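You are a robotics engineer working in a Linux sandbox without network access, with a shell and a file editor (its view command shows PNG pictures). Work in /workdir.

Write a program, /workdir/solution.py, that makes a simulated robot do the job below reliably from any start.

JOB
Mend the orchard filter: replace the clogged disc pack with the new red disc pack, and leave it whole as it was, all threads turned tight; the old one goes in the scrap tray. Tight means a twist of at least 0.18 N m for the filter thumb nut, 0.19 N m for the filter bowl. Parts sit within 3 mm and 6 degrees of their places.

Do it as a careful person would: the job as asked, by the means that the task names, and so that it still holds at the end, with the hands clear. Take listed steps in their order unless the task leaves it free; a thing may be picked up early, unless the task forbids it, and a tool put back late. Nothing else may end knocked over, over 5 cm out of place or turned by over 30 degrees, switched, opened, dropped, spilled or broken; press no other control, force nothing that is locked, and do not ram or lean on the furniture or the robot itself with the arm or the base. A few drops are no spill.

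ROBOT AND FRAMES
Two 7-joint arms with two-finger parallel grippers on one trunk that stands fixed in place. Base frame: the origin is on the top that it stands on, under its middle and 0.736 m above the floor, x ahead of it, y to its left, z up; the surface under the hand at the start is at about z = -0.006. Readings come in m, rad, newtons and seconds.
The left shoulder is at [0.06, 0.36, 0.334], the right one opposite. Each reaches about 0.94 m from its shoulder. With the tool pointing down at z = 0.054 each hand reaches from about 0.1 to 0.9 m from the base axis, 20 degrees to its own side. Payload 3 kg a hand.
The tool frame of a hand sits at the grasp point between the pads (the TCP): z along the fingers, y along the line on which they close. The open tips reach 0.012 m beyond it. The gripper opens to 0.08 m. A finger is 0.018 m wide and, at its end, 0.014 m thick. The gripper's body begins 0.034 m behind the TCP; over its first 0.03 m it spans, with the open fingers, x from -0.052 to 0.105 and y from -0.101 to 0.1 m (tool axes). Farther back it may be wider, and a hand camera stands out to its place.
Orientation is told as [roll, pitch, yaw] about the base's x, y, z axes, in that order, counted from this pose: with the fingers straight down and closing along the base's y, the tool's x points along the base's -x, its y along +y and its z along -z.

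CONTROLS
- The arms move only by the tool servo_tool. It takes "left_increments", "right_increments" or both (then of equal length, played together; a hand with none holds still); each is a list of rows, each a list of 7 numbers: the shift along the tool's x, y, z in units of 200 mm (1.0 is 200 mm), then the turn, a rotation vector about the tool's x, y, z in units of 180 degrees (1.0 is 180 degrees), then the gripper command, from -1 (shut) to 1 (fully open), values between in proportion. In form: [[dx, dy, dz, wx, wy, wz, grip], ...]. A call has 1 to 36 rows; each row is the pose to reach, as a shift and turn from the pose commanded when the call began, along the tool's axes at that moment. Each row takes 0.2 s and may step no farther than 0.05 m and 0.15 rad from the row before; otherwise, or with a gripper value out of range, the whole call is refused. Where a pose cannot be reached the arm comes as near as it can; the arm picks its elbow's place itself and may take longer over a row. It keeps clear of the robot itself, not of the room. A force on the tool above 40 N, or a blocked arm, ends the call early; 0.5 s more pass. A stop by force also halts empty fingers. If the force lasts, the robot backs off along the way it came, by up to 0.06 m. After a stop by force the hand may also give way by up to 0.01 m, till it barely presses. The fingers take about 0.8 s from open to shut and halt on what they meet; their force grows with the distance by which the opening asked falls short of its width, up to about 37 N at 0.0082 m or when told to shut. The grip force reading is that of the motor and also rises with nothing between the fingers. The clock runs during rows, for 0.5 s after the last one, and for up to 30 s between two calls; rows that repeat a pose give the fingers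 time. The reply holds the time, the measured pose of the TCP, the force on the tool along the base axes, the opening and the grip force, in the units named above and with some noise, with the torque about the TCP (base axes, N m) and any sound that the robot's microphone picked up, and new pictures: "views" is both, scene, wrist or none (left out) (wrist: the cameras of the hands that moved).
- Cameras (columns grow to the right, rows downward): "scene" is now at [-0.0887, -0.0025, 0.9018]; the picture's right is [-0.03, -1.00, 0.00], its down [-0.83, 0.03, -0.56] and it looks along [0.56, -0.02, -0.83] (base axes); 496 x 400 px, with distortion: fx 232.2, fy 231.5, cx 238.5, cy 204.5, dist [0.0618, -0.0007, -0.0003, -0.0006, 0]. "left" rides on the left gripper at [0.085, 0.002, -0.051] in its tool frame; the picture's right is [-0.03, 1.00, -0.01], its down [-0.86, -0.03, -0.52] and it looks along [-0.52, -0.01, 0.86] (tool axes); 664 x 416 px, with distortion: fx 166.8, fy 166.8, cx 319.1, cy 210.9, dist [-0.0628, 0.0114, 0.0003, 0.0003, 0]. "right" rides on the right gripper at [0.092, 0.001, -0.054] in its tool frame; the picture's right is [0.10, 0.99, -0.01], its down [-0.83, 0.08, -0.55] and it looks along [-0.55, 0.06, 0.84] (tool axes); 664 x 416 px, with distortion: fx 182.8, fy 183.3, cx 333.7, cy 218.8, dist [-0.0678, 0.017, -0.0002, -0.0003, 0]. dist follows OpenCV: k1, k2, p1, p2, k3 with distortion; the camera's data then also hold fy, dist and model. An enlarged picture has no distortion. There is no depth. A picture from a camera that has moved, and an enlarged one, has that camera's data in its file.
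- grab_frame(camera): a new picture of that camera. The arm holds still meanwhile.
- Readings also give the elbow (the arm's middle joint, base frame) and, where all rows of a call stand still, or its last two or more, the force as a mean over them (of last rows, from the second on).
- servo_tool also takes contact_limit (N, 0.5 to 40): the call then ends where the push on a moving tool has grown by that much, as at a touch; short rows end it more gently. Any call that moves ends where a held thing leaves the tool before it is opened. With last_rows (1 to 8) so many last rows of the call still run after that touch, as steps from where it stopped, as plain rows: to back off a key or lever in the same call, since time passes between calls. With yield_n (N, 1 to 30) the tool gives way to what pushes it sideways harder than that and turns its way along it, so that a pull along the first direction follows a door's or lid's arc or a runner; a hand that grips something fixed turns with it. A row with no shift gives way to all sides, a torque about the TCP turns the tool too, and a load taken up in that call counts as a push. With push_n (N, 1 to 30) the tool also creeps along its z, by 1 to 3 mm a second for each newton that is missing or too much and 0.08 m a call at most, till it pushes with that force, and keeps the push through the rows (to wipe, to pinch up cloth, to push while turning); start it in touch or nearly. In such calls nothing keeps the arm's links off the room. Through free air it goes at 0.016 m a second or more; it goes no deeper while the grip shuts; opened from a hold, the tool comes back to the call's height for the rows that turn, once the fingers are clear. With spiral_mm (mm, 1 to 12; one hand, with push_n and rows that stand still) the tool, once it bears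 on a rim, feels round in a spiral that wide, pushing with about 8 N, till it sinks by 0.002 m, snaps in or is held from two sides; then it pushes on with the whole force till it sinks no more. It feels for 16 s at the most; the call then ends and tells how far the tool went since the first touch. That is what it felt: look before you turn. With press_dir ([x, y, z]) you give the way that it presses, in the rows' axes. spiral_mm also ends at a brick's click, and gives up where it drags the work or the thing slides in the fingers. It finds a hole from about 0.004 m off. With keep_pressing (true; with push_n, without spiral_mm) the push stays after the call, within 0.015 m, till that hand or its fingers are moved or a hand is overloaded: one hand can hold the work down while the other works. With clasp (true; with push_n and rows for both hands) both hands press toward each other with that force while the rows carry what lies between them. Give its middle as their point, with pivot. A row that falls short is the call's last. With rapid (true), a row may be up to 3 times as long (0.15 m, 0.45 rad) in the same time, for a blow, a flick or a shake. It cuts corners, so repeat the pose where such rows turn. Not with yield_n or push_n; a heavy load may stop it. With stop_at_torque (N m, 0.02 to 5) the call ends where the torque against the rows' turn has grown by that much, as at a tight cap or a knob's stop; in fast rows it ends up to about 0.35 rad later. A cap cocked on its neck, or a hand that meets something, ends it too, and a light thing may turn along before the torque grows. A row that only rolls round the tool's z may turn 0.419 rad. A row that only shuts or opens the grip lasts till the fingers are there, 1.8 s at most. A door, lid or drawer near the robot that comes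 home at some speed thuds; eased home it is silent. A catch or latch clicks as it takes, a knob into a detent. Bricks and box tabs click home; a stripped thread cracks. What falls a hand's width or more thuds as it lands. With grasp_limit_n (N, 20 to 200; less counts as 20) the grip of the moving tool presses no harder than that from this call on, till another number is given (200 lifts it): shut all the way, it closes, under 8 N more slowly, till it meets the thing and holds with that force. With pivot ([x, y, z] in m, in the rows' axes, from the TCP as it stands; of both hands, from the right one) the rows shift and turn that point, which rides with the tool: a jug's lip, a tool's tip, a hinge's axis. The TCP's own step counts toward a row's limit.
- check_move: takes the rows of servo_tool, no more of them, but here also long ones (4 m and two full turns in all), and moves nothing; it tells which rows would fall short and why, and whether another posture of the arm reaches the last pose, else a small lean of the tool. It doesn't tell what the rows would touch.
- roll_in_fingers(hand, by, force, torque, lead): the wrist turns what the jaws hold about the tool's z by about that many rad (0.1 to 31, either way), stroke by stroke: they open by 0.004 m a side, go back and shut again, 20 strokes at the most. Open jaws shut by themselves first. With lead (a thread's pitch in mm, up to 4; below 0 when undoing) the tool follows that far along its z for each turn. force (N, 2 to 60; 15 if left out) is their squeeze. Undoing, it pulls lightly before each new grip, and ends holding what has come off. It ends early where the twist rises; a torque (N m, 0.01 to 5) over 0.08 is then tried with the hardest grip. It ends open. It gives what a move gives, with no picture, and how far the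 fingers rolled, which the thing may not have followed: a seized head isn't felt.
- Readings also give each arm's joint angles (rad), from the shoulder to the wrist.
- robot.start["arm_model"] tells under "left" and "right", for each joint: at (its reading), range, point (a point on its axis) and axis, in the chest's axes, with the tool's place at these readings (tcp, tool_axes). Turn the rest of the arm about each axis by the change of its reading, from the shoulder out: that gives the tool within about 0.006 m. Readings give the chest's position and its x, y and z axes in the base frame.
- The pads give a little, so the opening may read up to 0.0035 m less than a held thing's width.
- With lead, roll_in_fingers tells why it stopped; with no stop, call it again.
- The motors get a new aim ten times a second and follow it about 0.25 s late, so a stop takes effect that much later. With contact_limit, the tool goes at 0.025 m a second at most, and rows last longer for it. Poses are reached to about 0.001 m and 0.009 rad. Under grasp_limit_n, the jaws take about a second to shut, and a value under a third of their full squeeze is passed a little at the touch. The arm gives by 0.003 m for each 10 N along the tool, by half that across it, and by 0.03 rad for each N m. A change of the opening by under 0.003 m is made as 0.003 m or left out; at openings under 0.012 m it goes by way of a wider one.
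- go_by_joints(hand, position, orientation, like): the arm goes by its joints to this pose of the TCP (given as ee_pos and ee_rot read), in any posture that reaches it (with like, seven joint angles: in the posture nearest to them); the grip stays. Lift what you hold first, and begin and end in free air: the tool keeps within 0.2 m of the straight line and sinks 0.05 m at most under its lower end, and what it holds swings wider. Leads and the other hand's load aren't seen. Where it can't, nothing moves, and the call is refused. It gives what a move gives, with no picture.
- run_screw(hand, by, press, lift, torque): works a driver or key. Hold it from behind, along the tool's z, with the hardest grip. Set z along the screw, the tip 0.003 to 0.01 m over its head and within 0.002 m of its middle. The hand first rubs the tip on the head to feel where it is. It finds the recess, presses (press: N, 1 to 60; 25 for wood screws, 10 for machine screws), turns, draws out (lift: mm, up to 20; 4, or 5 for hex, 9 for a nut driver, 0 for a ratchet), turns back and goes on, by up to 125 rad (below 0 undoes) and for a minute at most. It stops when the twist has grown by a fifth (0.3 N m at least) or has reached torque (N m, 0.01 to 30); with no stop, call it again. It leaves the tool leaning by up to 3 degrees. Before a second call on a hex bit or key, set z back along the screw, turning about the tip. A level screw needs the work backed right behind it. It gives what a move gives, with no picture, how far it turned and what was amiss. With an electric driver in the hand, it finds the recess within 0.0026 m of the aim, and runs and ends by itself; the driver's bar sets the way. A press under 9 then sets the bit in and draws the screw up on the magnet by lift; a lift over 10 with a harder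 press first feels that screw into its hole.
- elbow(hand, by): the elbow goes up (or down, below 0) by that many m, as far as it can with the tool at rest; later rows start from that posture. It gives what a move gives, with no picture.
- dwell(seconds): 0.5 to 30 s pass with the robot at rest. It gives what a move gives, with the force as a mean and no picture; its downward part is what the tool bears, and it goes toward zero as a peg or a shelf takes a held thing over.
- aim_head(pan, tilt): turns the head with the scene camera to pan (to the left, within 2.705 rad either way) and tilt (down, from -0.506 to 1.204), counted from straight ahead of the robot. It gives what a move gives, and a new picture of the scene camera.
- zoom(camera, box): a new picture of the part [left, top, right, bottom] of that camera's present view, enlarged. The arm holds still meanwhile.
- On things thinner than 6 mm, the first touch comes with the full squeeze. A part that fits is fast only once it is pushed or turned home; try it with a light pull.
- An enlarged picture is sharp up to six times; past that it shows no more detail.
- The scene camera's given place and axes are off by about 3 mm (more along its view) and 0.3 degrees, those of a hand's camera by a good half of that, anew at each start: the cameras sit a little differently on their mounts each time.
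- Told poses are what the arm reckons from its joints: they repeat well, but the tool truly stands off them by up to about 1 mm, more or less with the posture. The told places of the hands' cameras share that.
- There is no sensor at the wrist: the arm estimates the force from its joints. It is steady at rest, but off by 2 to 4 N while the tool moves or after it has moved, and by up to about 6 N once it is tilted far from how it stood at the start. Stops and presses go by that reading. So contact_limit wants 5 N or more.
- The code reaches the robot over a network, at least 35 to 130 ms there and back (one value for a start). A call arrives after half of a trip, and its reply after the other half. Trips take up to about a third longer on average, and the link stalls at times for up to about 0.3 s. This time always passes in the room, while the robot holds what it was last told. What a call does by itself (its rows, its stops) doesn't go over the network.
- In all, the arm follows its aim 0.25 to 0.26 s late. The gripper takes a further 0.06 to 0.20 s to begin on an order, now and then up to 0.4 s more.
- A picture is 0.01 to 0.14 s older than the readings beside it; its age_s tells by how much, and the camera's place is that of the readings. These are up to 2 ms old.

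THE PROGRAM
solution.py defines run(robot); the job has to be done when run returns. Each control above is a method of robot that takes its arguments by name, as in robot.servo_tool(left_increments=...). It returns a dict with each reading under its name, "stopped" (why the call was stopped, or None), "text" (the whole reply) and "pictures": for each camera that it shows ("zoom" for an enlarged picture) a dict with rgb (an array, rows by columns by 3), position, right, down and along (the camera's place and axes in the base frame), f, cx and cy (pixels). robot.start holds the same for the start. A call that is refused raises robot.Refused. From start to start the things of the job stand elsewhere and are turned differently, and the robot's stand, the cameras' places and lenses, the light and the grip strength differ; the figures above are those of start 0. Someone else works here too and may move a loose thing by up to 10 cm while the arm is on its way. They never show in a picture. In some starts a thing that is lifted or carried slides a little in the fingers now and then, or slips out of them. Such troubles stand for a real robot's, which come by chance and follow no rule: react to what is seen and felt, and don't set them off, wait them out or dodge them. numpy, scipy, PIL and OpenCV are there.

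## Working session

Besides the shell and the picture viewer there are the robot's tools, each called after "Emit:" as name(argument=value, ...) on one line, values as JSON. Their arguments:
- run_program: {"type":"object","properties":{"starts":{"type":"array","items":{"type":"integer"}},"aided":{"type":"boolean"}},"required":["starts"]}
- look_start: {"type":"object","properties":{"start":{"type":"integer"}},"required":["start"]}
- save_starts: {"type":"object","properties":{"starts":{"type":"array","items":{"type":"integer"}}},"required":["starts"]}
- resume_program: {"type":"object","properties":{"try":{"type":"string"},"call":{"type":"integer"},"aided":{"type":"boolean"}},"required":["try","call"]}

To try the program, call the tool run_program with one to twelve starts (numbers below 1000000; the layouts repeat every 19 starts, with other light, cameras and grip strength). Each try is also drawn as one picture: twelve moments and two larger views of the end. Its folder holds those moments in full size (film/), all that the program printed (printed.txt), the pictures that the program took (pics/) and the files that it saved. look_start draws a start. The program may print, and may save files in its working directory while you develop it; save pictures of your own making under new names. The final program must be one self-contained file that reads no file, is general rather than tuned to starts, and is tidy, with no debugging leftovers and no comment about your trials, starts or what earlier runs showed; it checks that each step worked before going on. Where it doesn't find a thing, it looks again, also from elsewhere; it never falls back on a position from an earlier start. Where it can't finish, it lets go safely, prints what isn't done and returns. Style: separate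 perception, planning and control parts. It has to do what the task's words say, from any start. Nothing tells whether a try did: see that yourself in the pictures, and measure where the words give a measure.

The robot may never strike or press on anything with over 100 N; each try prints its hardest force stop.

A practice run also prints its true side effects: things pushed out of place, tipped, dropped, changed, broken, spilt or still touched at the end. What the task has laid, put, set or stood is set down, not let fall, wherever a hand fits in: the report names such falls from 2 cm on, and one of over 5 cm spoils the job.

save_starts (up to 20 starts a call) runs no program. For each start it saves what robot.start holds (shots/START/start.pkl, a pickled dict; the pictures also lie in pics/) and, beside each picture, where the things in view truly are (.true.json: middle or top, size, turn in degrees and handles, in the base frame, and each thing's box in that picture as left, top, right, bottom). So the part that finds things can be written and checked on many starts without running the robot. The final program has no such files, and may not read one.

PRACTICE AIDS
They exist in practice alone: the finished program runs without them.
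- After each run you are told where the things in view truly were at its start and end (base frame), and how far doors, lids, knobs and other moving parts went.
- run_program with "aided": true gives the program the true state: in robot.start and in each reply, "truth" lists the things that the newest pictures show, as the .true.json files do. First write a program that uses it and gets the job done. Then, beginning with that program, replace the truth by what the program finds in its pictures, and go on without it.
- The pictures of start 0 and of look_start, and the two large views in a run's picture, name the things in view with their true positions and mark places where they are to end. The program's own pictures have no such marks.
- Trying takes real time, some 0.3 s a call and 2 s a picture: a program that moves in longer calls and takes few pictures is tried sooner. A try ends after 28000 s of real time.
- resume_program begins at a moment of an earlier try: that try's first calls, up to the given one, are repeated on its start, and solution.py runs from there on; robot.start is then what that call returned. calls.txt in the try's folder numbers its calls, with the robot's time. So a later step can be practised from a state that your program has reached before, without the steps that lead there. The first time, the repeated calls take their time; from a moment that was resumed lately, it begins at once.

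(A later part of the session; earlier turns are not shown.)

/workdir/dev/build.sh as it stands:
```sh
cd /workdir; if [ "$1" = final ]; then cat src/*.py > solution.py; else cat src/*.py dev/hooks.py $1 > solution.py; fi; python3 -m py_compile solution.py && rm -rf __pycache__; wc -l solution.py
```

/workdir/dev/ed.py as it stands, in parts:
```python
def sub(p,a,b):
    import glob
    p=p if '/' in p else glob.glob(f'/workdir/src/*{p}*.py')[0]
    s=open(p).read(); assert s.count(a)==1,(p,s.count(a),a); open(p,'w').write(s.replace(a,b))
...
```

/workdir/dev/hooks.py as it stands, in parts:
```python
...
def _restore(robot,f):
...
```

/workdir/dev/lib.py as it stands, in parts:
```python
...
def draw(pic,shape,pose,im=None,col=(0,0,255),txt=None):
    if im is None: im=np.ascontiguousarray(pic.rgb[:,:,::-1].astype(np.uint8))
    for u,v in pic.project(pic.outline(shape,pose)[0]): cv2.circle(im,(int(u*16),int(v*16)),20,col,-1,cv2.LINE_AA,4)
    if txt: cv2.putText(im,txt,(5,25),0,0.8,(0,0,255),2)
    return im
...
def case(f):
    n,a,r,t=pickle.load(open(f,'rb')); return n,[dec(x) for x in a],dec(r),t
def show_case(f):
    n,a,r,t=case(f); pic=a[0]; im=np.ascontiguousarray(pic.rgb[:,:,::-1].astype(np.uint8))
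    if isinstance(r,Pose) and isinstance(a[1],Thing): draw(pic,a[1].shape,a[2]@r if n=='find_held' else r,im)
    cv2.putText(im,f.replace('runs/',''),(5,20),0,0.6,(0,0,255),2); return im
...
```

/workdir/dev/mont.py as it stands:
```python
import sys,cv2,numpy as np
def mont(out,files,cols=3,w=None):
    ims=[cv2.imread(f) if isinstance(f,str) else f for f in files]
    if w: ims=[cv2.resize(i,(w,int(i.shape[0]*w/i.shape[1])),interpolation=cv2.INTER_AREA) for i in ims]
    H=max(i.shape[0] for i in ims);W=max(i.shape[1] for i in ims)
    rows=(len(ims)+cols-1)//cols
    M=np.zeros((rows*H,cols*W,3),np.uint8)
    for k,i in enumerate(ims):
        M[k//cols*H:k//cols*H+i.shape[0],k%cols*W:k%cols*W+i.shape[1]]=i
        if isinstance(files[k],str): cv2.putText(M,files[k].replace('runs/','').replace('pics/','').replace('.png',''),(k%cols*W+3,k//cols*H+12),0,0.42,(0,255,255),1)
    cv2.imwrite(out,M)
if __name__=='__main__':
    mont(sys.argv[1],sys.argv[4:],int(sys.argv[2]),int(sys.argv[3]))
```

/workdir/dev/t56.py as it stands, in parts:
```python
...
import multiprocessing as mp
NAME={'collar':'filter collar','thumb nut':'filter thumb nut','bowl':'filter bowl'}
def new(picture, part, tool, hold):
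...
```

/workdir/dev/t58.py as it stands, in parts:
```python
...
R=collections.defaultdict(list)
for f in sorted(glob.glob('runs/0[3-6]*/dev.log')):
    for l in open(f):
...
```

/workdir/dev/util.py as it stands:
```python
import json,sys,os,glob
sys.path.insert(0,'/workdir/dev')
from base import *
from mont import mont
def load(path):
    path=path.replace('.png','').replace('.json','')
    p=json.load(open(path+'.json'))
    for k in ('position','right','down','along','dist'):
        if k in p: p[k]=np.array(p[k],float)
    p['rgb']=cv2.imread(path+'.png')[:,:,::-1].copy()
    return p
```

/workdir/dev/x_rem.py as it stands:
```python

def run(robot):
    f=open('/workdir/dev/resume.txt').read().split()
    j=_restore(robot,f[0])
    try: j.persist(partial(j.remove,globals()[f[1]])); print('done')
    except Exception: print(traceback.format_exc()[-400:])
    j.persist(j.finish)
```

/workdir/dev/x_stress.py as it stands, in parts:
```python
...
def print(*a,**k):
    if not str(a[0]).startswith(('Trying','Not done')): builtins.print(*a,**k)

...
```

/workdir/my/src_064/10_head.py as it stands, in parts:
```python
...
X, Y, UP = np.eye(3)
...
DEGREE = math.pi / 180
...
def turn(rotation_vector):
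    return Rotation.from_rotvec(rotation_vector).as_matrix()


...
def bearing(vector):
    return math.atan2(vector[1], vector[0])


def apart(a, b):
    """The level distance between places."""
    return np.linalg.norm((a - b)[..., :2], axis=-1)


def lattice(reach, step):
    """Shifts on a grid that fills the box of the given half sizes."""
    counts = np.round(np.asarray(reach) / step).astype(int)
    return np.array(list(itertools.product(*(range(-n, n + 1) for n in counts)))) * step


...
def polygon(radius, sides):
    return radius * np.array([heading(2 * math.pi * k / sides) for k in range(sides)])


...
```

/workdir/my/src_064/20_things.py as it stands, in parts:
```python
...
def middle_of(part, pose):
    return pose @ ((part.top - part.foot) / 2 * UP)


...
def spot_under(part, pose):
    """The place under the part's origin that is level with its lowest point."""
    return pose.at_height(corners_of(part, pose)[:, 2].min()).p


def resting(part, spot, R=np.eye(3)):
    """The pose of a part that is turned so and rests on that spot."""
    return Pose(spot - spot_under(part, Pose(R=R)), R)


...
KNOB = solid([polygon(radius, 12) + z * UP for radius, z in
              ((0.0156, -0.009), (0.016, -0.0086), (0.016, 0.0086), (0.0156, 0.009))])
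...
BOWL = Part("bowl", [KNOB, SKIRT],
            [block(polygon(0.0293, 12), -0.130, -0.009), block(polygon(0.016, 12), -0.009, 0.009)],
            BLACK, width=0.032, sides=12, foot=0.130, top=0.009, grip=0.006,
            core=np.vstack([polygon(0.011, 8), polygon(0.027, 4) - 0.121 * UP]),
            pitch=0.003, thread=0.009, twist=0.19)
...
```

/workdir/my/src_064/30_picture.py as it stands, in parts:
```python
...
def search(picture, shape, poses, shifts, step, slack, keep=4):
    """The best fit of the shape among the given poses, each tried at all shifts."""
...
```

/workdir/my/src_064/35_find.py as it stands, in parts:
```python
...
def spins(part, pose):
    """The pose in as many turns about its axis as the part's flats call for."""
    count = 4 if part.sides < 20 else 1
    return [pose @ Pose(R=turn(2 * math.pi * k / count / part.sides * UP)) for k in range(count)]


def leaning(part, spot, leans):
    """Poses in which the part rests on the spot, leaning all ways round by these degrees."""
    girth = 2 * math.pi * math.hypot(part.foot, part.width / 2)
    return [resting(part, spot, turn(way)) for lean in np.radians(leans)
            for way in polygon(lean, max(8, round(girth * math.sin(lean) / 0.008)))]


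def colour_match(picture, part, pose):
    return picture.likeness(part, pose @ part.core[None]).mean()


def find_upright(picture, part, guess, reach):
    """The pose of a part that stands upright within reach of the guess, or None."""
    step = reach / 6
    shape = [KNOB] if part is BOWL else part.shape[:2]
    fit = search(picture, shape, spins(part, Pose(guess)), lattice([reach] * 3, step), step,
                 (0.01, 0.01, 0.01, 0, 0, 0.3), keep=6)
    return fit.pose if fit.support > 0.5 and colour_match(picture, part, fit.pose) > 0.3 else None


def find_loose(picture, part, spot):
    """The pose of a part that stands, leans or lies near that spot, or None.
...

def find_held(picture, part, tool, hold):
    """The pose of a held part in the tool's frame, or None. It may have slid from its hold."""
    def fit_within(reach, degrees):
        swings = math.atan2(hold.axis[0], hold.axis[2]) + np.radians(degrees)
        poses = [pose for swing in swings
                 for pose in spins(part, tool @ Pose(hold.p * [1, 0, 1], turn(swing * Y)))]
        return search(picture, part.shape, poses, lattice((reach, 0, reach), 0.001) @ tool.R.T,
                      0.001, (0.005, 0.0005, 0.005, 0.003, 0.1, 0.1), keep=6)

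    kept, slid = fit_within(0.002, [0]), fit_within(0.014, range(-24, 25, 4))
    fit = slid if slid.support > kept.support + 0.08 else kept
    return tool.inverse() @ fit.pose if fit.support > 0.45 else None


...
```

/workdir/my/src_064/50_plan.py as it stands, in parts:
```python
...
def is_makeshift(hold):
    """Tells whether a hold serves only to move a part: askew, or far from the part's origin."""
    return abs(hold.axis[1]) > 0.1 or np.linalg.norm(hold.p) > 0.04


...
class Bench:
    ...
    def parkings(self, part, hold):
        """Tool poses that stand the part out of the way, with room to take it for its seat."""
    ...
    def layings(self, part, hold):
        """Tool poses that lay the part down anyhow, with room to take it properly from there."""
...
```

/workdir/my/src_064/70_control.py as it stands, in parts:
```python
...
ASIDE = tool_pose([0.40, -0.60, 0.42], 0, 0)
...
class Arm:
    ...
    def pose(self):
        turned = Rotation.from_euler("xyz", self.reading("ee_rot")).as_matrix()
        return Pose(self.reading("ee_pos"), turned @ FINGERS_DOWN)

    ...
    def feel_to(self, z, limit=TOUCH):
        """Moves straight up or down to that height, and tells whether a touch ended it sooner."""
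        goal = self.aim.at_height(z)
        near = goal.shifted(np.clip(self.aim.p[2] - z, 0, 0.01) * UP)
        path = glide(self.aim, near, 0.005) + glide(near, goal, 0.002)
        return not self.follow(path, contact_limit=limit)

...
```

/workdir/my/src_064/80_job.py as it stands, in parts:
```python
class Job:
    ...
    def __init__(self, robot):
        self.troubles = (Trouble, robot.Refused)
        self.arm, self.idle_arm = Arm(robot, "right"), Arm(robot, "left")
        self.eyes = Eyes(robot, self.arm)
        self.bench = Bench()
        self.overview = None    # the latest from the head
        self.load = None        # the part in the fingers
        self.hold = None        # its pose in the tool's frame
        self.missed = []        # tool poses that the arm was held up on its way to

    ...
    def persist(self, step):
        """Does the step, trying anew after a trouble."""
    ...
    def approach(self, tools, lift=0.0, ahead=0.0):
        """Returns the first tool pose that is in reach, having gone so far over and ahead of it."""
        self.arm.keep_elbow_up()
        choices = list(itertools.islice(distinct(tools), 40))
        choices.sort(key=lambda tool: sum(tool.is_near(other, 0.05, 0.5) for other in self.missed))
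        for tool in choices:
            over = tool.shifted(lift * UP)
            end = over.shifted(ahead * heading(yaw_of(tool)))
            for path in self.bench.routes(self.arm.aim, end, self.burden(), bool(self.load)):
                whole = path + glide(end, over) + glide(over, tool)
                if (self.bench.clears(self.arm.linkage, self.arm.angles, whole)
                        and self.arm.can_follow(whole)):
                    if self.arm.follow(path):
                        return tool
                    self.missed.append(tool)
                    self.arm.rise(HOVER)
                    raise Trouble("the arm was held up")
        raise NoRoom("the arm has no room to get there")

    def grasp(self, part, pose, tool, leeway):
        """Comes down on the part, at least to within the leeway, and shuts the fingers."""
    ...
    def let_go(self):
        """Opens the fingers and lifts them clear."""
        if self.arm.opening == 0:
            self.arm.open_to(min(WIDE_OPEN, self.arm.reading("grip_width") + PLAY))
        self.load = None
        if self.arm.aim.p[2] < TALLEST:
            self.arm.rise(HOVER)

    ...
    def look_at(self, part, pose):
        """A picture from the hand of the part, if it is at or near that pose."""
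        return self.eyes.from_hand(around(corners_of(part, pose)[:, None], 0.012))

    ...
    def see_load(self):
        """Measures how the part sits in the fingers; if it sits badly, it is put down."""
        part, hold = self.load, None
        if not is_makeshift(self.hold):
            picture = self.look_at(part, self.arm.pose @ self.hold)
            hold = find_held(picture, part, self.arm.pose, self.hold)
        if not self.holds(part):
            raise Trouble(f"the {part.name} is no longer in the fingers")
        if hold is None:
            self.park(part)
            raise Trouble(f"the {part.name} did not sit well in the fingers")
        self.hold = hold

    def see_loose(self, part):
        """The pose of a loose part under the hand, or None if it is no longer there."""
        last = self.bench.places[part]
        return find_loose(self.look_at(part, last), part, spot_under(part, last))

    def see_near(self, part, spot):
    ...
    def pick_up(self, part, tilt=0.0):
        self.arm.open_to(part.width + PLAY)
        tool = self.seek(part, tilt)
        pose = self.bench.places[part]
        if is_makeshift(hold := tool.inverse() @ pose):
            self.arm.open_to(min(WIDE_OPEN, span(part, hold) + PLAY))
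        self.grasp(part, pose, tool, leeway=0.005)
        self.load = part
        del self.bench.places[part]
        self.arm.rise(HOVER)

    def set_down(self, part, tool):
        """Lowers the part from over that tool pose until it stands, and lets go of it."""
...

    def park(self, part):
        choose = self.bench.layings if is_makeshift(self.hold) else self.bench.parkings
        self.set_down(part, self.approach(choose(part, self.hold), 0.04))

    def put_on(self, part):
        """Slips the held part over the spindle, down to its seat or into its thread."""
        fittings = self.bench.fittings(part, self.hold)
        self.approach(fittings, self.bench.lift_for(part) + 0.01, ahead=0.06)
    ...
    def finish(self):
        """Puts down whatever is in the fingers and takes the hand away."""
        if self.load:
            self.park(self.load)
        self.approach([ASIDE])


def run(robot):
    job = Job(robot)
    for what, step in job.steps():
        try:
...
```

```bash
cd /workdir && cat src/30_picture.py | sed -n 1,160p
```

```text
# ==================================================================================================
# Perception
# ==================================================================================================


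class Camera:
    """A camera's place and lens."""

    def __init__(self, data):
        axes = np.column_stack([data["right"], data["down"], data["along"]])
        self.pose = Pose(data["position"], Rotation.from_matrix(axes).as_matrix())
        self.focal = np.array([data["f"], data.get("fy", data["f"])])
        self.centre = np.array([data["cx"], data["cy"]])
        self.radial = data["dist"][:2] if "dist" in data else (0.0, 0.0)
        self.size = np.array(data["rgb"].shape[1::-1])

    def project(self, points):
        local = (np.asarray(points) - self.pose.p) @ self.pose.R
        flat = local[..., :2] / np.maximum(local[..., 2:], 1e-3)
        if any(self.radial):
            r2 = np.sum(flat ** 2, axis=-1, keepdims=True)
            flat = flat * (1 + r2 * (self.radial[0] + r2 * self.radial[1]))
        return self.centre + self.focal * flat

    def contains(self, pixels):
        return np.all((pixels >= 1) & (pixels <= self.size - 2), axis=-1)

    def pixels_per_metre(self, point):
        return self.focal[0] / max((point - self.pose.p) @ self.pose.axis, 0.02)

    def box_round(self, points):
        """The box to enlarge so that the points fill the picture, at most six times."""
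        pixels = self.project(points).reshape(-1, 2)
        low, high = pixels.min(axis=0), pixels.max(axis=0)
        half = self.size / 2 * np.clip(np.max((high - low) / self.size), 1 / 6, 1)
        middle = np.clip((low + high) / 2, half, self.size - half)
        return [int(round(v)) for v in (*(middle - half), *(middle + half))]


def sample(image, pixels):
    """The image's values at a two-dimensional array of pixel places."""
    return cv2.remap(image, pixels.astype(np.float32), None, cv2.INTER_LINEAR,
                     borderMode=cv2.BORDER_REPLICATE)


class Picture(Camera):
    """An enlarged picture, with the means to find edges and colours in it."""

    def __init__(self, data):
        super().__init__(data)
        self.rgb = data["rgb"].astype(np.float32)
        self.smooth = cv2.GaussianBlur(self.rgb, (0, 0), 1.0)
        self._directions = {}

    def balance(self):
        """Takes the colour cast out, given that the lightest things in the picture are white."""
        light = self.smooth.min(axis=2) * (self.smooth.max(axis=2) < 252)
        white = np.median(self.smooth[light >= np.percentile(light, 90)], axis=0)
        self.smooth *= white.mean() / white

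    def greenness(self, table):
        """A copy that shows only how green things are, next to the pixels that show the table."""
        green = np.log(self.smooth + 5) @ np.float32([-1, 2, -1])
        share = np.clip(1.15 + (green - np.median(green[table])) / 0.15, 0, 1)
        picture = copy.copy(self)
        picture.rgb = picture.smooth = np.dstack([100 + 150 * share] * 3)
        picture._directions = {}
        return picture

    def colours(self, points):
        """At each point the logarithms of red and of blue over green, and of the brightness."""
        red, green, blue = np.moveaxis(sample(self.smooth, self.project(points)), -1, 0) + 5
        usual = np.median(self.smooth.mean(axis=2)) + 5
        return np.log(np.dstack([red / green, blue / green, (red + green + blue) / 3 / usual]))

    def likeness(self, thing, points):
        """For a two-dimensional array of points, how much each has the thing's colour (0 to 1)."""
        colours = self.colours(points)
        excess = (colours - np.clip(colours, *np.transpose(thing.colour))) / (0.1, 0.1, 0.2)
        return self.contains(self.project(points)) / (1 + np.sum(excess ** 2, axis=-1))

    def directions(self, sigma):
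        """Per pixel the doubled angle of the edge there, as a vector that fades for weak edges."""
        if sigma not in self._directions:
            tone = cv2.GaussianBlur(np.log(self.rgb + 25), (0, 0), sigma)
            gy, gx = np.gradient(tone, axis=(0, 1))
            xx, yy, xy = (np.sum(a * b, axis=2) for a, b in ((gx, gx), (gy, gy), (gx, gy)))
            total = xx + yy + (0.05 / math.hypot(sigma, 1)) ** 2
            self._directions[sigma] = np.dstack([(xx - yy) / total, 2 * xy / total])
        return self._directions[sigma]

    def outline(self, shape, pose):
        """The shape's outline: its points in the base frame and their normals in the picture."""
        eye = pose.inverse() @ self.pose.p
        samples = np.concatenate([edges.seen_from(eye) for edges in shape])
        if not len(samples):    # the pose puts the shape round the camera
            samples = shape[0].samples
        points, ahead = pose @ samples[:, 0], pose @ (samples[:, 0] + 1e-4 * samples[:, 1])
        along = unit(self.project(ahead) - self.project(points))
        return points, np.column_stack([-along[:, 1], along[:, 0]])

    def agreement(self, shape, pose, shifts, step):
        """For each shift of the pose, how well the outline follows edges, from -1 to 1."""
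        points, normals = self.outline(shape, pose)
        blur = max(1.0, 0.4 * step * self.pixels_per_metre(pose.p + shifts.mean(axis=0)))
        nx, ny = normals.T
        doubled = np.column_stack([nx ** 2 - ny ** 2, 2 * nx * ny])
        pixels = self.project(points + shifts[:, None])
        match = np.sum(sample(self.directions(round(blur)), pixels) * doubled, axis=2)
        return np.mean(match * self.contains(pixels), axis=1)

    def nearest_edges(self, pixels, normals, reach):
        """Along each normal: the distance to the clearest edge nearby, and its weight (0 to 1)."""
        steps, spacing = np.linspace(-reach - 1, reach + 1, 2 * round(2 * reach) + 5, retstep=True)
        line = pixels[:, None] + steps[:, None] * normals[:, None]
        aside = np.column_stack([normals[:, 1], -normals[:, 0]])[:, None]
        profile = np.mean([sample(self.smooth, line + k * aside) for k in (-2, 0, 2)], axis=0)
        slope = np.linalg.norm(np.gradient(profile, spacing, axis=1), axis=2)
        level = ndimage.maximum_filter1d(profile.mean(axis=2), 13, axis=1) + 25
        peak = slope >= ndimage.maximum_filter1d(slope, 3, axis=1)
        clarity = peak * slope / (slope + 0.05 * level)
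        best = 1 + np.argmax((clarity * np.exp(-0.5 * (steps / reach) ** 2))[:, 1:-1], axis=1)
        rows = np.arange(len(pixels))
        before, at, after = (slope[rows, best + k] for k in (-1, 0, 1))
        fine = np.clip(0.5 * (before - after) / np.minimum(before - 2 * at + after, -1e-6), -1, 1)
        weight = np.clip((clarity[rows, best] - 0.15) / 0.35, 0, 1) * self.contains(pixels)
        return steps[best] + fine * spacing, weight


@dataclass
class Fit:
    pose: Pose
    support: float      # the share of the outline that lies on edges


def refine(picture, shape, pose, slack, reach):
    """Pulls the shape's outline onto the edges within reach of it.

    slack tells how far the pose may plausibly be off: three shifts and three turns in its own axes.
    """
    start, support = pose, 0.0
    stiffness = np.diag(1 / np.maximum(slack, 1e-6) ** 2)
    for shrink in (1, 1, 0.7, 0.7, 0.5, 0.35, 0.25, 0.2, 0.15, 0.15):
        points, normals = picture.outline(shape, pose)
        pixels, scale = picture.project(points), picture.pixels_per_metre(pose.p)
        span = max(2.0, max(0.0003, shrink * reach) * scale)
        gap, weight = picture.nearest_edges(pixels, normals, span)
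        support = np.mean(weight * np.exp(-0.5 * (gap / max(0.8, 0.00025 * scale)) ** 2))
        motions = [*pose.R.T, *(np.cross(axis, points - pose.p) for axis in pose.R.T)]
        moved = [picture.project(points + 1e-5 * motion) - pixels for motion in motions]
        slopes = np.sum(moved * normals, axis=2).T / 1e-5
        weight = weight / (1 + (2 * gap / span) ** 2) ** 2 / (0.5 * span) ** 2
        pull = slopes.T @ (weight * gap) + stiffness @ np.hstack(pose.step_to(start))
        change = np.linalg.solve(stiffness + slopes.T @ (slopes * weight[:, None]), pull)
        pose = pose @ Pose(change[:3], turn(change[3:]))
    return Fit(pose, float(support))


def search(picture, shape, poses, shifts, step, slack, keep=4):
    """The best fit of the shape among the given poses, each tried at all shifts."""
```

```bash
cd /workdir && cat > dev/t59.py <<'E'
exec(open('/workdir/dev/lib.py').read())
ims=[]
for a,b in ((126,131),(167,172),(184,189)):
    _,_,last,_=case(f'runs/065_start5045/f{a}_find_loose.pkl')
    _,(pic,part,spot),r,t=case(f'runs/065_start5045/f{b}_find_loose.pkl')
    fit=search(pic,part.shape,spins(part,last),lattice([0.004]*3,0.001),0.001,(0.01,0.01,0.01,0.3,0.3,0.3),keep=4)
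    print(fit.support,colour_match(pic,part,fit.pose),1000*(fit.pose.p-last.p),fit.pose.lean/DEGREE)
    ims.append(draw(pic,part.shape,fit.pose))
mont('my/t59.png',ims,3,420)
E
python3 dev/t59.py
```

```text
0.8820569126119459 1.0 [-0.2295  0.8042  0.2947] 89.76139493645289
0.9348216158108377 1.0 [-0.0158  0.7105  0.6598] 89.61588869619509
0.8798497874860981 1.0 [0.0084 0.3895 0.7769] 89.78238375957704
```

```bash
cd /workdir && grep -n -A4 "^def polygon" src/10_head.py && cat dev/ed.py && cat > /tmp/e1.py <<'E'
exec(open('/workdir/dev/ed.py').read())
sub('find','''    """Poses in which the part rests on the spot, leaning all ways round by these degrees."""
    girth = 2 * math.pi * math.hypot(part.foot, part.width / 2)
    return [resting(part, spot, turn(way)) for lean in np.radians(leans)
            for way in polygon(lean, max(8, round(girth * math.sin(lean) / 0.008)))]
''','''    """Poses in which the part rests on the spot with a flat down, leaning by these degrees."""
    girth = 2 * math.pi * math.hypot(part.foot, part.width / 2)
    flat = math.pi / part.sides - math.pi / 2
    return [resting(part, spot, turn(way) @ turn((bearing(way) + flat) * UP))
            for lean in np.radians(leans)
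            for way in polygon(lean, max(8, round(girth * math.sin(lean) / 0.008)))]
''')
sub('find','''    shape = [KNOB] if part is BOWL else part.shape[:2]
''','''    shape, least = ([KNOB], 0.68) if part is BOWL else (part.shape[:2], 0.5)
''')
sub('find','''    return fit.pose if fit.support > 0.5 and colour_match(picture, part, fit.pose) > 0.3 else None
''','''    return fit.pose if fit.support > least and colour_match(picture, part, fit.pose) > 0.3 else None
''')
sub('find','''    """The pose of a part that stands upright within reach of the guess, or None."""
''','''    """The pose of a part that stands upright within reach of the guess, or None.

    The bowl is told by its knob, which is much like the nut, so its outline has to be the clearer.
    """
''')
E
python3 /tmp/e1.py && cat > dev/t60.py <<'E'
exec(open('/workdir/dev/lib.py').read())
import re, multiprocessing as mp
def todo():
    for f in sorted(glob.glob('runs/0[3-6]*/dev.log')):
        for l in open(f):
            m=re.search(r'\[(\d+) \d+\]\s+find_loose thumb nut \[([\d.]+), ([\d.]+)\] (.*)',l)
            if m and ('NONE' in l or float(m.group(3))>float(m.group(2))-0.1): yield f.replace('dev.log','f%03d_find_loose.pkl'%int(m.group(1)))
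_s=search; SUP=[]
def search(*a,**k):
    f=_s(*a,**k); SUP.append(round(f.support,2)); return f
def one(f):
    try: n,a,r,t=case(f)
    except Exception as e: return None
    if len(a)!=3 or isinstance(a[2],Pose): return None
    SUP.clear(); q=find_loose(*a); o=t.get('filter thumb nut')
    near=o is not None and apart(np.array(o['centre']),a[2])<0.025
    e=lambda p: None if p is None else (-1 if o is None else round(1000*np.linalg.norm(p.p-o['centre']),1))
    return f,bool(t),near,e(r),e(q),list(SUP),o and o['tilt'],q and round(q.lean/DEGREE)
if __name__=='__main__':
    cv2.setNumThreads(1)
    with mp.Pool() as p: R=[r for r in p.map(one,list(todo())) if r]
    print(len(R))
    for r in R:
        f,aided,near,old,new,sup,tl,ql=r
        if (old is None)!=(new is None) or (aided and near and new is None) or (aided and new is not None and (new>3 or new<0)): print(r)
    print('true lying',sorted(r[5][1] for r in R if r[2] and r[6] and 50<r[6]<130))
    print('false',sorted((r[5][1] for r in R if r[1] and not r[2]),reverse=True)[:12])
E
nproc; OMP_NUM_THREADS=1 timeout 550 python3 dev/t60.py
```

```text
58:def polygon(radius, sides):
59-    return radius * np.array([heading(2 * math.pi * k / sides) for k in range(sides)])
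60-
61-
62-def rectangle(length, width):
def sub(p,a,b):
    import glob
    p=p if '/' in p else glob.glob(f'/workdir/src/*{p}*.py')[0]
    s=open(p).read(); assert s.count(a)==1,(p,s.count(a),a); open(p,'w').write(s.replace(a,b))
def between(p,a,b,new):
    import glob
    p=p if '/' in p else glob.glob(f'/workdir/src/*{p}*.py')[0]
    s=open(p).read(); assert s.count(a)==1,(p,a); i=s.index(a); j=s.index(b,i+1); open(p,'w').write(s[:i]+new+s[j:])
2
545
('runs/035_start35/f139_find_loose.pkl', True, np.True_, np.float64(0.6), None, [0.34, 0.6], 90, None)
('runs/042_start200/f449_find_loose.pkl', True, np.True_, np.float64(0.4), None, [0.4, 0.62], 90, None)
('runs/042_start202/f720_find_loose.pkl', True, np.True_, np.float64(3.7), np.float64(3.8), [0.38, 0.88], 90, 90)
('runs/042_start202/f731_find_loose.pkl', True, np.False_, np.float64(481.4), np.float64(481.4), [0.34, 0.85], 90, 89)
('runs/042_start202/f774_find_loose.pkl', True, np.False_, np.float64(410.0), None, [0.35, 0.68], 90, None)
('runs/042_start202/f838_find_loose.pkl', True, np.False_, np.float64(373.7), None, [0.31, 0.6], 90, None)
('runs/042_start202/f843_find_loose.pkl', True, np.False_, np.float64(481.2), np.float64(480.4), [0.32, 0.82], 90, 88)
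('runs/042_start202/f856_find_loose.pkl', True, np.False_, np.float64(481.3), np.float64(481.3), [0.33, 0.83], 90, 89)
('runs/042_start202/f880_find_loose.pkl', True, np.False_, np.float64(481.5), np.float64(480.6), [0.32, 0.84], 90, 88)
('runs/042_start202/f888_find_loose.pkl', True, np.False_, np.float64(477.3), None, [0.32, 0.62], 90, None)
('runs/042_start202/f892_find_loose.pkl', True, np.False_, np.float64(412.4), None, [0.27, 0.64], 90, None)
('runs/042_start202/f904_find_loose.pkl', True, np.False_, np.float64(519.6), None, [0.13, 0.59], 90, None)
('runs/042_start202/f908_find_loose.pkl', True, np.False_, np.float64(413.2), None, [0.43, 0.73], 90, None)
('runs/042_start202/f946_find_loose.pkl', True, np.False_, np.float64(392.7), None, [0.27, 0.71], 90, None)
('runs/042_start202/f950_find_loose.pkl', True, np.False_, np.float64(478.0), None, [0.37, 0.54], 90, None)
('runs/042_start202/f967_find_loose.pkl', True, np.False_, np.float64(480.9), np.float64(481.0), [0.25, 0.83], 90, 89)
('runs/042_start202/f979_find_loose.pkl', True, np.False_, np.float64(393.8), None, [0.29, 0.66], 90, None)
('runs/042_start202/f999_find_loose.pkl', True, np.False_, np.float64(481.0), np.float64(480.6), [0.28, 0.83], 90, 88)
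('runs/042_start202/f1011_find_loose.pkl', True, np.False_, np.float64(496.4), None, [0.18, 0.63], 90, None)
('runs/042_start202/f1054_find_loose.pkl', True, np.False_, np.float64(393.5), None, [0.29, 0.53], 90, None)
('runs/042_start202/f1062_find_loose.pkl', True, np.False_, np.float64(481.0), np.float64(481.0), [0.32, 0.83], 90, 89)
('runs/042_start202/f1072_find_loose.pkl', True, np.False_, np.float64(481.0), np.float64(481.0), [0.29, 0.84], 90, 89)
('runs/042_start202/f1113_find_loose.pkl', True, np.False_, np.float64(412.7), None, [0.29, 0.57], 90, None)
('runs/042_start202/f1121_find_loose.pkl', True, np.False_, np.float64(408.5), None, [0.4, 0.67], 90, None)
('runs/042_start202/f1129_find_loose.pkl', True, np.False_, np.float64(337.6), None, [0.25, 0.51], 90, None)
('runs/042_start202/f1141_find_loose.pkl', True, np.False_, np.float64(359.8), None, [0.26, 0.65], 90, None)
('runs/042_start202/f1167_find_loose.pkl', True, np.False_, np.float64(393.7), None, [0.25, 0.64], 90, None)
('runs/042_start202/f1175_find_loose.pkl', True, np.False_, np.float64(481.0), np.float64(481.1), [0.28, 0.83], 90, 89)
('runs/042_start202/f1188_find_loose.pkl', True, np.False_, np.float64(481.0), np.float64(481.0), [0.28, 0.84], 90, 89)
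('runs/042_start202/f1204_find_loose.pkl', True, np.False_, np.float64(374.4), None, [0.23, 0.53], 90, None)
('runs/042_start202/f1208_find_loose.pkl', True, np.False_, np.float64(481.4), np.float64(481.5), [0.35, 0.84], 90, 89)
('runs/042_start202/f1232_find_loose.pkl', True, np.False_, np.float64(400.5), None, [0.14, 0.66], 90, None)
('runs/042_start202/f1276_find_loose.pkl', True, np.False_, np.float64(481.1), np.float64(480.5), [0.29, 0.84], 90, 88)
('runs/042_start202/f1293_find_loose.pkl', True, np.False_, np.float64(480.8), np.float64(480.9), [0.3, 0.82], 90, 89)
('runs/042_start202/f1333_find_loose.pkl', True, np.False_, np.float64(413.7), None, [0.47, 0.77], 90, None)
('runs/042_start202/f1341_find_loose.pkl', True, np.False_, np.float64(414.9), None, [0.17, 0.61], 90, None)
('runs/053_start5032/f429_find_loose.pkl', True, np.False_, np.float64(107.7), None, [0.26, 0.44], 0, None)
('runs/053_start5032/f473_find_loose.pkl', True, np.False_, np.float64(134.0), None, [0.21, 0.64], 0, None)
('runs/053_start5032/f477_find_loose.pkl', True, np.False_, np.float64(126.0), None, [0.22, 0.63], 0, None)
('runs/053_start5032/f513_find_loose.pkl', True, np.False_, np.float64(134.7), None, [0.18, 0.63], 0, None)
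('runs/053_start5032/f554_find_loose.pkl', True, np.False_, np.float64(453.7), None, [0.2, 0.67], 0, None)
('runs/053_start5032/f558_find_loose.pkl', True, np.False_, np.float64(467.2), None, [0.12, 0.57], 0, None)
('runs/053_start5032/f574_find_loose.pkl', True, np.False_, np.float64(480.6), None, [0.33, 0.66], 0, None)
('runs/053_start5032/f656_find_loose.pkl', True, np.False_, np.float64(104.4), None, [0.2, 0.64], 0, None)
('runs/053_start5032/f678_find_loose.pkl', True, np.False_, np.float64(134.7), None, [0.19, 0.63], 0, None)
('runs/053_start5032/f682_find_loose.pkl', True, np.False_, np.float64(160.2), None, [0.23, 0.65], 0, None)
('runs/053_start5032/f686_find_loose.pkl', True, np.False_, np.float64(61.5), None, [0.33, 0.62], 0, None)
('runs/053_start5032/f711_find_loose.pkl', True, np.False_, np.float64(108.3), None, [0.23, 0.5], 0, None)
('runs/053_start5032/f719_find_loose.pkl', True, np.False_, np.float64(419.3), None, [0.21, 0.57], 0, None)
('runs/053_start5032/f723_find_loose.pkl', True, np.False_, np.float64(425.9), None, [0.12, 0.61], 0, None)
('runs/053_start5032/f743_find_loose.pkl', True, np.False_, np.float64(481.3), None, [0.29, 0.65], 0, None)
('runs/053_start5032/f798_find_loose.pkl', True, np.False_, np.float64(281.4), None, [0.29, 0.48], 0, None)
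('runs/053_start5032/f815_find_loose.pkl', True, np.False_, np.float64(266.5), None, [0.36, 0.66], 0, None)
('runs/053_start5032/f827_find_loose.pkl', True, np.False_, np.float64(134.1), None, [0.23, 0.66], 0, None)
('runs/053_start5032/f849_find_loose.pkl', True, np.False_, np.float64(161.5), None, [0.29, 0.65], 0, None)
('runs/053_start5032/f853_find_loose.pkl', True, np.False_, np.float64(69.0), None, [0.29, 0.7], 0, None)
('runs/053_start5032/f878_find_loose.pkl', True, np.False_, np.float64(46.9), None, [0.35, 0.57], 0, None)
('runs/053_start5032/f886_find_loose.pkl', True, np.False_, np.float64(428.1), None, [0.12, 0.58], 0, None)
('runs/053_start5032/f890_find_loose.pkl', True, np.False_, np.float64(427.7), None, [0.22, 0.56], 0, None)
('runs/053_start5032/f902_find_loose.pkl', True, np.False_, np.float64(294.4), None, [0.18, 0.57], 0, None)
('runs/053_start5032/f964_find_loose.pkl', True, np.False_, np.float64(426.6), None, [0.19, 0.41], 0, None)
('runs/053_start5032/f985_find_loose.pkl', True, np.False_, np.float64(266.4), None, [0.37, 0.61], 0, None)
('runs/053_start5032/f1006_find_loose.pkl', True, np.False_, np.float64(134.9), None, [0.25, 0.67], 0, None)
('runs/053_start5032/f1010_find_loose.pkl', True, np.False_, np.float64(126.1), None, [0.2, 0.65], 0, None)
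('runs/053_start5032/f1023_find_loose.pkl', True, np.False_, np.float64(134.7), None, [0.19, 0.72], 0, None)
('runs/053_start5032/f1027_find_loose.pkl', True, np.False_, np.float64(160.5), None, [0.31, 0.64], 0, None)
('runs/053_start5032/f1031_find_loose.pkl', True, np.False_, np.float64(51.6), None, [0.33, 0.65], 0, None)
('runs/053_start5032/f1070_find_loose.pkl', True, np.False_, None, np.float64(228.0), [0.45, 0.78], 0, 80)
('runs/053_start5032/f1074_find_loose.pkl', True, np.False_, np.float64(427.6), None, [0.21, 0.61], 0, None)
('runs/053_start5032/f1078_find_loose.pkl', True, np.False_, np.float64(452.2), None, [0.21, 0.66], 0, None)
('runs/053_start5032/f1144_find_loose.pkl', True, np.False_, np.float64(440.4), None, [0.18, 0.42], 0, None)
('runs/053_start5032/f1197_find_loose.pkl', True, np.False_, np.float64(134.8), None, [0.19, 0.66], 0, None)
('runs/053_start5032/f1201_find_loose.pkl', True, np.False_, np.float64(159.4), None, [0.29, 0.67], 0, None)
('runs/053_start5032/f1226_find_loose.pkl', True, np.False_, np.float64(227.0), None, [0.26, 0.56], 0, None)
('runs/053_start5032/f1230_find_loose.pkl', True, np.False_, np.float64(46.6), None, [0.37, 0.58], 0, None)
('runs/053_start5032/f1238_find_loose.pkl', True, np.False_, np.float64(231.7), np.float64(228.5), [0.43, 0.75], 0, 80)
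('runs/053_start5032/f1242_find_loose.pkl', True, np.False_, np.float64(418.3), None, [0.2, 0.57], 0, None)
('runs/053_start5032/f1246_find_loose.pkl', True, np.False_, np.float64(453.5), None, [0.18, 0.66], 0, None)
('runs/053_start5032/f1255_find_loose.pkl', True, np.False_, np.float64(314.3), None, [0.18, 0.62], 0, None)
('runs/053_start5032/f1259_find_loose.pkl', True, np.False_, np.float64(306.4), None, [0.15, 0.64], 0, None)
('runs/065_start5045/f131_find_loose.pkl', True, np.True_, None, None, [0.39, 0.54], 90, None)
('runs/065_start5045/f172_find_loose.pkl', True, np.True_, None, None, [0.42, 0.52], 90, None)
('runs/065_start5045/f189_find_loose.pkl', True, np.True_, None, None, [0.45, 0.54], 90, None)
('runs/065_start5045/f232_find_loose.pkl', True, np.False_, None, np.float64(277.8), [0.36, 0.74], 90, 82)
('runs/065_start5045/f318_find_loose.pkl', True, np.True_, None, None, [0.39, 0.52], 90, None)
('runs/065_start5045/f376_find_loose.pkl', True, np.True_, None, None, [0.38, 0.56], 90, None)
('runs/065_start5045/f397_find_loose.pkl', True, np.True_, None, None, [0.4, 0.52], 90, None)
true lying [0.52, 0.52, 0.52, 0.54, 0.54, 0.56, 0.6, 0.62, 0.74, 0.82, 0.85, 0.88, 0.92, 0.93, 0.93, 0.94, 0.98, 0.99, 0.99, 0.99, 0.99, 0.99, 0.99, 0.99, 0.99, 0.99, 0.99, 0.99, 1.0, 1.0, 1.0, 1.0]
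false [0.86, 0.85, 0.84, 0.84, 0.84, 0.84, 0.84, 0.83, 0.83, 0.83, 0.83, 0.83]
```

```bash
cd /workdir && cat > /tmp/e2.py <<'E'
exec(open('/workdir/dev/ed.py').read())
sub('find','''def find_held(''','''def find_again(picture, part, last):
    """The pose of a loose part that may have stayed at its last pose, or None."""
    if last.lean > 10 * DEGREE:
        fit = search(picture, part.shape, spins(part, last), lattice([0.004] * 3, 0.001), 0.001,
                     (0.01, 0.01, 0.01, 0.3, 0.3, 0.3))
        if fit.support > 0.73:
            return fit.pose
    return find_loose(picture, part, spot_under(part, last))


def find_held(''')
sub('job','''        return find_loose(self.look_at(part, last), part, spot_under(part, last))
''','''        return find_again(self.look_at(part, last), part, last)
''')
E
python3 /tmp/e2.py && cat > dev/t61.py <<'E'
exec(open('/workdir/dev/lib.py').read())
import re, multiprocessing as mp
NAME={'collar':'filter collar','thumb nut':'filter thumb nut','bowl':'filter bowl'}
def todo():
    for f in sorted(glob.glob('runs/0[3-6]*/dev.log')):
        prev=None
        for l in open(f):
            m=re.search(r'\[(\d+) \d+\]\s+find_loose (.*?) \[([\d.]+), ([\d.]+)\] (.*)',l)
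            if m:
                n=int(m.group(1)); g=f.replace('dev.log','f%03d_find_loose.pkl'%n)
                if prev and prev[1]==m.group(2) and n-prev[0]<12: yield prev[2],g,m.group(4)
                le=re.search(r'lean ([\d.]+)',l)
                prev=(n,m.group(2),g) if le and float(le.group(1))>10 else None
def one(x):
    f,g,old=x
    try: _,_,last,t0=case(f); _,(pic,part,spot),r,t=case(g)
    except Exception: return None
    if isinstance(spot,Pose) or apart(spot,last.p)>0.002 or not t: return None
    fit=search(pic,part.shape,spins(part,last),lattice([0.004]*3,0.001),0.001,(0.01,0.01,0.01,0.3,0.3,0.3))
    o=t.get(NAME.get(part.name,part.name))
    e=lambda p: None if p is None or o is None else round(float(1000*np.linalg.norm(middle_of(part,p)-o['centre'])),1)
    return g[5:-15],part.name[:6],'old',old,e(r),'new',round(fit.support,2),e(fit.pose)
if __name__=='__main__':
    cv2.setNumThreads(1)
    with mp.Pool() as p: R=[r for r in p.map(one,list(todo())) if r]
    print(len(R))
    for r in R:
        if 'start202' in r[0] or 'start5032' in r[0]: continue
        if r[4] is None or r[6]<0.8 or (r[7] or 0)>1.5: print(*r)
E
OMP_NUM_THREADS=1 timeout 550 python3 dev/t61.py | head -60
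```

```text
99
032_start20/f503 bowl old 0.35 None new 0.3 42.8
032_start20/f513 bowl old 0.33 None new 0.1 56.3
032_start20/f523 bowl old 0.29 None new 0.14 65.8
032_start20/f533 bowl old 0.35 None new 0.22 65.2
032_start20/f543 bowl old 0.41 None new 0.2 65.4
036_start103/f207 red di old 0.37 None new 0.16 64.4
039_start1005/f327 yellow old 0.64 5.2 new 0.91 2.0
039_start1005/f472 yellow old 0.71 3.2 new 0.69 6.1
039_start1005/f494 yellow old 0.84 5.1 new 0.9 2.0
039_start1005/f571 yellow old 0.82 5.7 new 0.79 1.2
039_start1005/f626 yellow old 0.94 1.6 new 0.95 1.6
042_start203/f590 bowl old 0.85 1.5 new 0.86 1.6
044_start225/f204 red di old 0.82 2.0 new 0.82 1.9
053_start5005/f056 bowl old 0.45 None new 0.34 137.5
065_start5006/f071 bowl old 0.41 None new 0.46 0.9
065_start5006/f092 bowl old 0.41 None new 0.5 0.9
065_start5006/f112 bowl old 0.41 None new 0.5 0.7
065_start5006/f147 bowl old 0.42 None new 0.48 1.1
065_start5006/f190 bowl old 0.45 None new 0.54 1.3
065_start5006/f218 bowl old 0.43 None new 0.51 0.8
065_start5006/f248 bowl old 0.33 None new 0.52 1.2
065_start5009/f550 blue d old 0.77 3.7 new 0.84 2.0
065_start5045/f131 thumb  old 0.53 None new 0.88 0.6
065_start5045/f172 thumb  old 0.53 None new 0.93 0.6
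065_start5045/f189 thumb  old 0.58 None new 0.88 0.5
065_start5045/f318 thumb  old 0.54 None new 0.87 0.6
065_start5045/f376 thumb  old 0.53 None new 0.88 0.6
065_start5045/f397 thumb  old 0.53 None new 0.87 0.7
065_start5048/f099 bowl old 0.75 2.7 new 0.79 1.6
```

```bash
cd /workdir && grep -v "PRED\|UNCLEAR\|check:" runs/065_start5006/dev.log | cut -c1-160 | grep -A16 "DROPPED" | head -24; cat > dev/t57.py <<'E'
exec(open('/workdir/dev/lib.py').read())
import glob
fs=sorted(glob.glob('runs/065_start5006/f0[67]*_find_loose.pkl'))[:2]
print(fs)
mont('my/t57.png',[show_case(f) for f in fs]+[cv2.imread(sorted(glob.glob('runs/065_start5006/film/*'))[-1])],3,420)
E
python3 dev/t57.py
```

```text
[52 109] DROPPED bowl [424.  42. 326.] head [472.  90.   0.]
[52 109] TROUBLE dev drop
[54 111] remove bowl
[54 111] pick_up bowl
[57 115]    at [366.  56. 230.] yaw 135 tilt 30 gaps [165. 165. 136. 128.] q [ 0.7  0.3  0.5  2.  -0.6  1.2 -0.7]
[59 116]    find_loose bowl [0.22, 0.38] NONE 11.0s
[61 129]    at [366.  56. 260.] yaw 135 tilt 30 gaps [199. 194. 157. 149.] q [ 0.6  0.1  0.5  2.2 -0.6  1.1 -0.9]
[65 147]    at [ 300. -102.  230.] yaw 45 tilt 30 gaps [84. 44. 32. 32.] q [ 0.5  0.1  0.3  2.1 -0.   1.4  0.1]
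[67 148]    find_loose bowl [0.32, 0.83] off [-0.3 -0.6 27.3] lean 89.3 ERR [ 0.1 -1.6  0.5] lean 89.3/90 10.5s
[67 148] TROUBLE the arm has no room to get there
[69 162]    at [ 325. -141.   71.] yaw 75 tilt 52 gaps [  32.   15.  -78. -167.] q [ 0.5  0.3  0.4  2.3 -0.4  1.5 -0.2]
[71 163]    find_loose bowl [0.23, 0.41] NONE 11.5s
[73 178]    at [435. 120. 230.] yaw 150 tilt 30 gaps [192. 183. 183. 183.] q [ 0.7  0.4  0.6  1.9 -0.8  1.2 -1. ]
[75 179]    find_loose bowl [0.62, 0.69] off [ -1.3  -8.2 140.9] lean 11.5 ERR [162.8 224.   54.1] lean 11.5/90 11.0s
[77 193]    at [386. -87. 230.] yaw 90 tilt 30 gaps [194. 158. 149. 149.] q [ 0.5  0.2  0.4  2.1 -0.4  1.4 -0.4]
[79 194]    find_loose bowl [0.23, 0.59] NONE 10.7s
[82 212]    at [ 400. -600.  420.] yaw 0 tilt 0 gaps [168. 168. 168. 168.] q [-0.1 -0.5 -0.4  2.3 -0.2  1.3 -0.4]
['runs/065_start5006/f067_find_loose.pkl', 'runs/065_start5006/f071_find_loose.pkl']
```

View /workdir/my/t57.png

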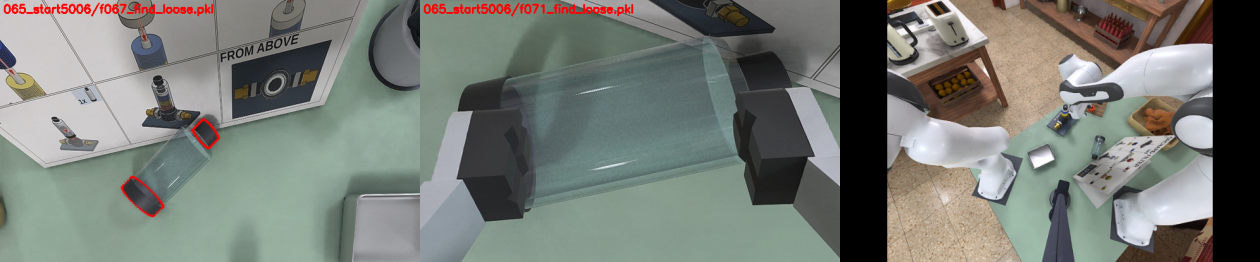

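```bash
cd /workdir && cat > /tmp/e3.py <<'E'
exec(open('/workdir/dev/ed.py').read())
sub('find','''    """The pose of a loose part that may have stayed at its last pose, or None."""
''','''    """The pose of a loose part that may have stayed at its last pose, or None.

    The fingers can hide both ends of the fallen bowl, so less of its outline will do.
    """
''')
sub('find','''        if fit.support > 0.73:
''','''        if fit.support > (0.42 if part is BOWL else 0.73):
''')
sub('job','''    def park(self, part):
        choose = self.bench.layings if is_makeshift(self.hold) else self.bench.parkings
        self.set_down(part, self.approach(choose(part, self.hold), 0.04))
''','''    def park(self, part):
        """Puts the part down out of the way: standing, if the hold and the room allow it."""
        if not is_makeshift(self.hold):
            with suppress(NoRoom):
                return self.set_down(part, self.approach(self.bench.parkings(part, self.hold), 0.04))
        return self.set_down(part, self.approach(self.bench.layings(part, self.hold), 0.04))
''')
sub('job','''        if self.load:
            self.park(self.load)
        self.approach([ASIDE])
''','''        if self.load:
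            try:
                self.park(self.load)
            except NoRoom:
                self.arm.feel_to(self.bench.table)
                self.let_go()
        self.approach([ASIDE])
''')
sub('job','''        self.grasp(part, pose, tool, leeway=0.005)
        self.load = part
''','''        self.missed.append(tool)
        self.grasp(part, pose, tool, leeway=0.005)
        self.missed.pop()
        self.load = part
''')
sub('job','''# tool poses that the arm was held up on its way to''','''# tool poses that did not work out, and are tried last''')
# set_down takes the choices itself
sub('job','''        if not is_makeshift(self.hold):
            with suppress(NoRoom):
                return self.set_down(part, self.approach(self.bench.parkings(part, self.hold), 0.04))
        return self.set_down(part, self.approach(self.bench.layings(part, self.hold), 0.04))
''','''        try:
            tools = [] if is_makeshift(self.hold) else self.bench.parkings(part, self.hold)
            tool = self.approach(tools, 0.04)
        except NoRoom:
            tool = self.approach(self.bench.layings(part, self.hold), 0.04)
        self.set_down(part, tool)
''')
E
python3 /tmp/e3.py && awk 'length>100' src/*.py; sh dev/build.sh dev/x_rem.py && echo "/workdir/runs/065_start5012/b158.pkl BOWL" > dev/resume.txt; sed -n '155,161p' runs/065_start5012/calls.txt | cut -c1-120; ls runs/065_start5045/b1* runs/065_start5006/b0* runs/065_start5048/b8*
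```

```text
1935 solution.py
155 376.8 s servo_tool
156 378.2 s servo_tool
157 379.0 s servo_tool
158 379.1 s zoom
159 388.6 s servo_tool
160 388.7 s zoom
161 397.8 s servo_tool
runs/065_start5006/b049.pkl
runs/065_start5006/b052.pkl
runs/065_start5006/b054.pkl
runs/065_start5006/b067.pkl
runs/065_start5006/b088.pkl
runs/065_start5045/b105.pkl
runs/065_start5045/b108.pkl
runs/065_start5045/b110.pkl
runs/065_start5048/b805.pkl
runs/065_start5048/b824.pkl
runs/065_start5048/b827.pkl
runs/065_start5048/b846.pkl
runs/065_start5048/b861.pkl
runs/065_start5048/b876.pkl
runs/065_start5048/b888.pkl
```

Emit:
resume_program(try="065_start5012", call=158, aided=true)

```text
start 5012: the program ran to its end; ended at 415 s after 15 calls; force stops 0; side effects: none; picture: runs/066_start5012/film.png
truly, at the start (base frame, m): filter head middle [0.406, 0.083, 0.075], turned 162.0 degrees; red disc pack middle [0.534, -0.085, 0.015], turned 133.0 degrees; yellow disc pack middle [0.406, 0.083, 0.097], turned 162.0 degrees; blue disc pack middle [0.406, 0.083, 0.119], turned 162.0 degrees; filter collar middle [0.406, 0.083, 0.135], turned 162.0 degrees; filter thumb nut middle [0.406, 0.083, 0.15], turned 82.0 degrees; filter bowl middle [0.406, 0.083, 0.122], turned 162.0 degrees; clogged disc pack middle [0.406, 0.083, 0.075], turned 162.0 degrees; filter scrap top [0.149, 0.143, 0.0], turned 128.0 degrees; filter spares board middle [0.569, -0.087, 0.005], turned -162.0 degrees; orchard filter leaflet middle [0.26, -0.235, 0.129], turned 133.0 degrees
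truly, at the end (base frame, m): filter head middle [0.406, 0.083, 0.075], turned 162.0 degrees; red disc pack middle [0.534, -0.085, 0.015], turned 133.0 degrees; yellow disc pack middle [0.406, 0.083, 0.097], turned 162.0 degrees; blue disc pack middle [0.406, 0.083, 0.119], turned 162.0 degrees; filter collar middle [0.406, 0.083, 0.135], turned 162.0 degrees; filter thumb nut middle [0.406, 0.083, 0.15], turned 82.0 degrees; filter bowl middle [0.271, 0.255, 0.025], turned 61.0 degrees; clogged disc pack middle [0.406, 0.083, 0.075], turned 162.0 degrees; filter scrap top [0.149, 0.143, 0.0], turned 128.0 degrees
done
```

```bash
cd /workdir && cat > dev/x_both.py <<'E'

def run(robot):
    f=open('/workdir/dev/resume.txt').read().split()
    j=_restore(robot,f[0]); part=globals()[f[1]]
    try:
        if len(f)<3: j.persist(partial(j.remove,part)); print('removed')
        j.persist(partial(j.install,part)); print('fitted')
    except Exception: print(traceback.format_exc()[-400:])
    j.persist(j.finish)
E
sh dev/build.sh dev/x_both.py
```

```text
1937 solution.py
```

Emit:
resume_program(try="065_start5012", call=158, aided=true)

```text
start 5012: the program ran to its end; ended at 637 s after 164 calls; force stops 0; side effects: none; picture: runs/067_start5012/film.png
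truly, at the start (base frame, m): filter head middle [0.406, 0.083, 0.075], turned 162.0 degrees; red disc pack middle [0.534, -0.085, 0.015], turned 133.0 degrees; yellow disc pack middle [0.406, 0.083, 0.097], turned 162.0 degrees; blue disc pack middle [0.406, 0.083, 0.119], turned 162.0 degrees; filter collar middle [0.406, 0.083, 0.135], turned 162.0 degrees; filter thumb nut middle [0.406, 0.083, 0.15], turned 82.0 degrees; filter bowl middle [0.406, 0.083, 0.122], turned 162.0 degrees; clogged disc pack middle [0.406, 0.083, 0.075], turned 162.0 degrees; filter scrap top [0.149, 0.143, 0.0], turned 128.0 degrees; filter spares board middle [0.569, -0.087, 0.005], turned -162.0 degrees; orchard filter leaflet middle [0.26, -0.235, 0.129], turned 133.0 degrees
truly, at the end (base frame, m): filter head middle [0.406, 0.083, 0.075], turned 162.0 degrees; red disc pack middle [0.534, -0.085, 0.015], turned 133.0 degrees; yellow disc pack middle [0.406, 0.083, 0.097], turned 162.0 degrees; blue disc pack middle [0.406, 0.083, 0.119], turned 162.0 degrees; filter collar middle [0.406, 0.083, 0.135], turned 162.0 degrees; filter thumb nut middle [0.406, 0.083, 0.15], turned 82.0 degrees; filter bowl middle [0.406, 0.083, 0.122], turned 87.0 degrees; clogged disc pack middle [0.406, 0.083, 0.075], turned 162.0 degrees; filter scrap top [0.149, 0.143, 0.0], turned 128.0 degrees
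removed
fitted
```

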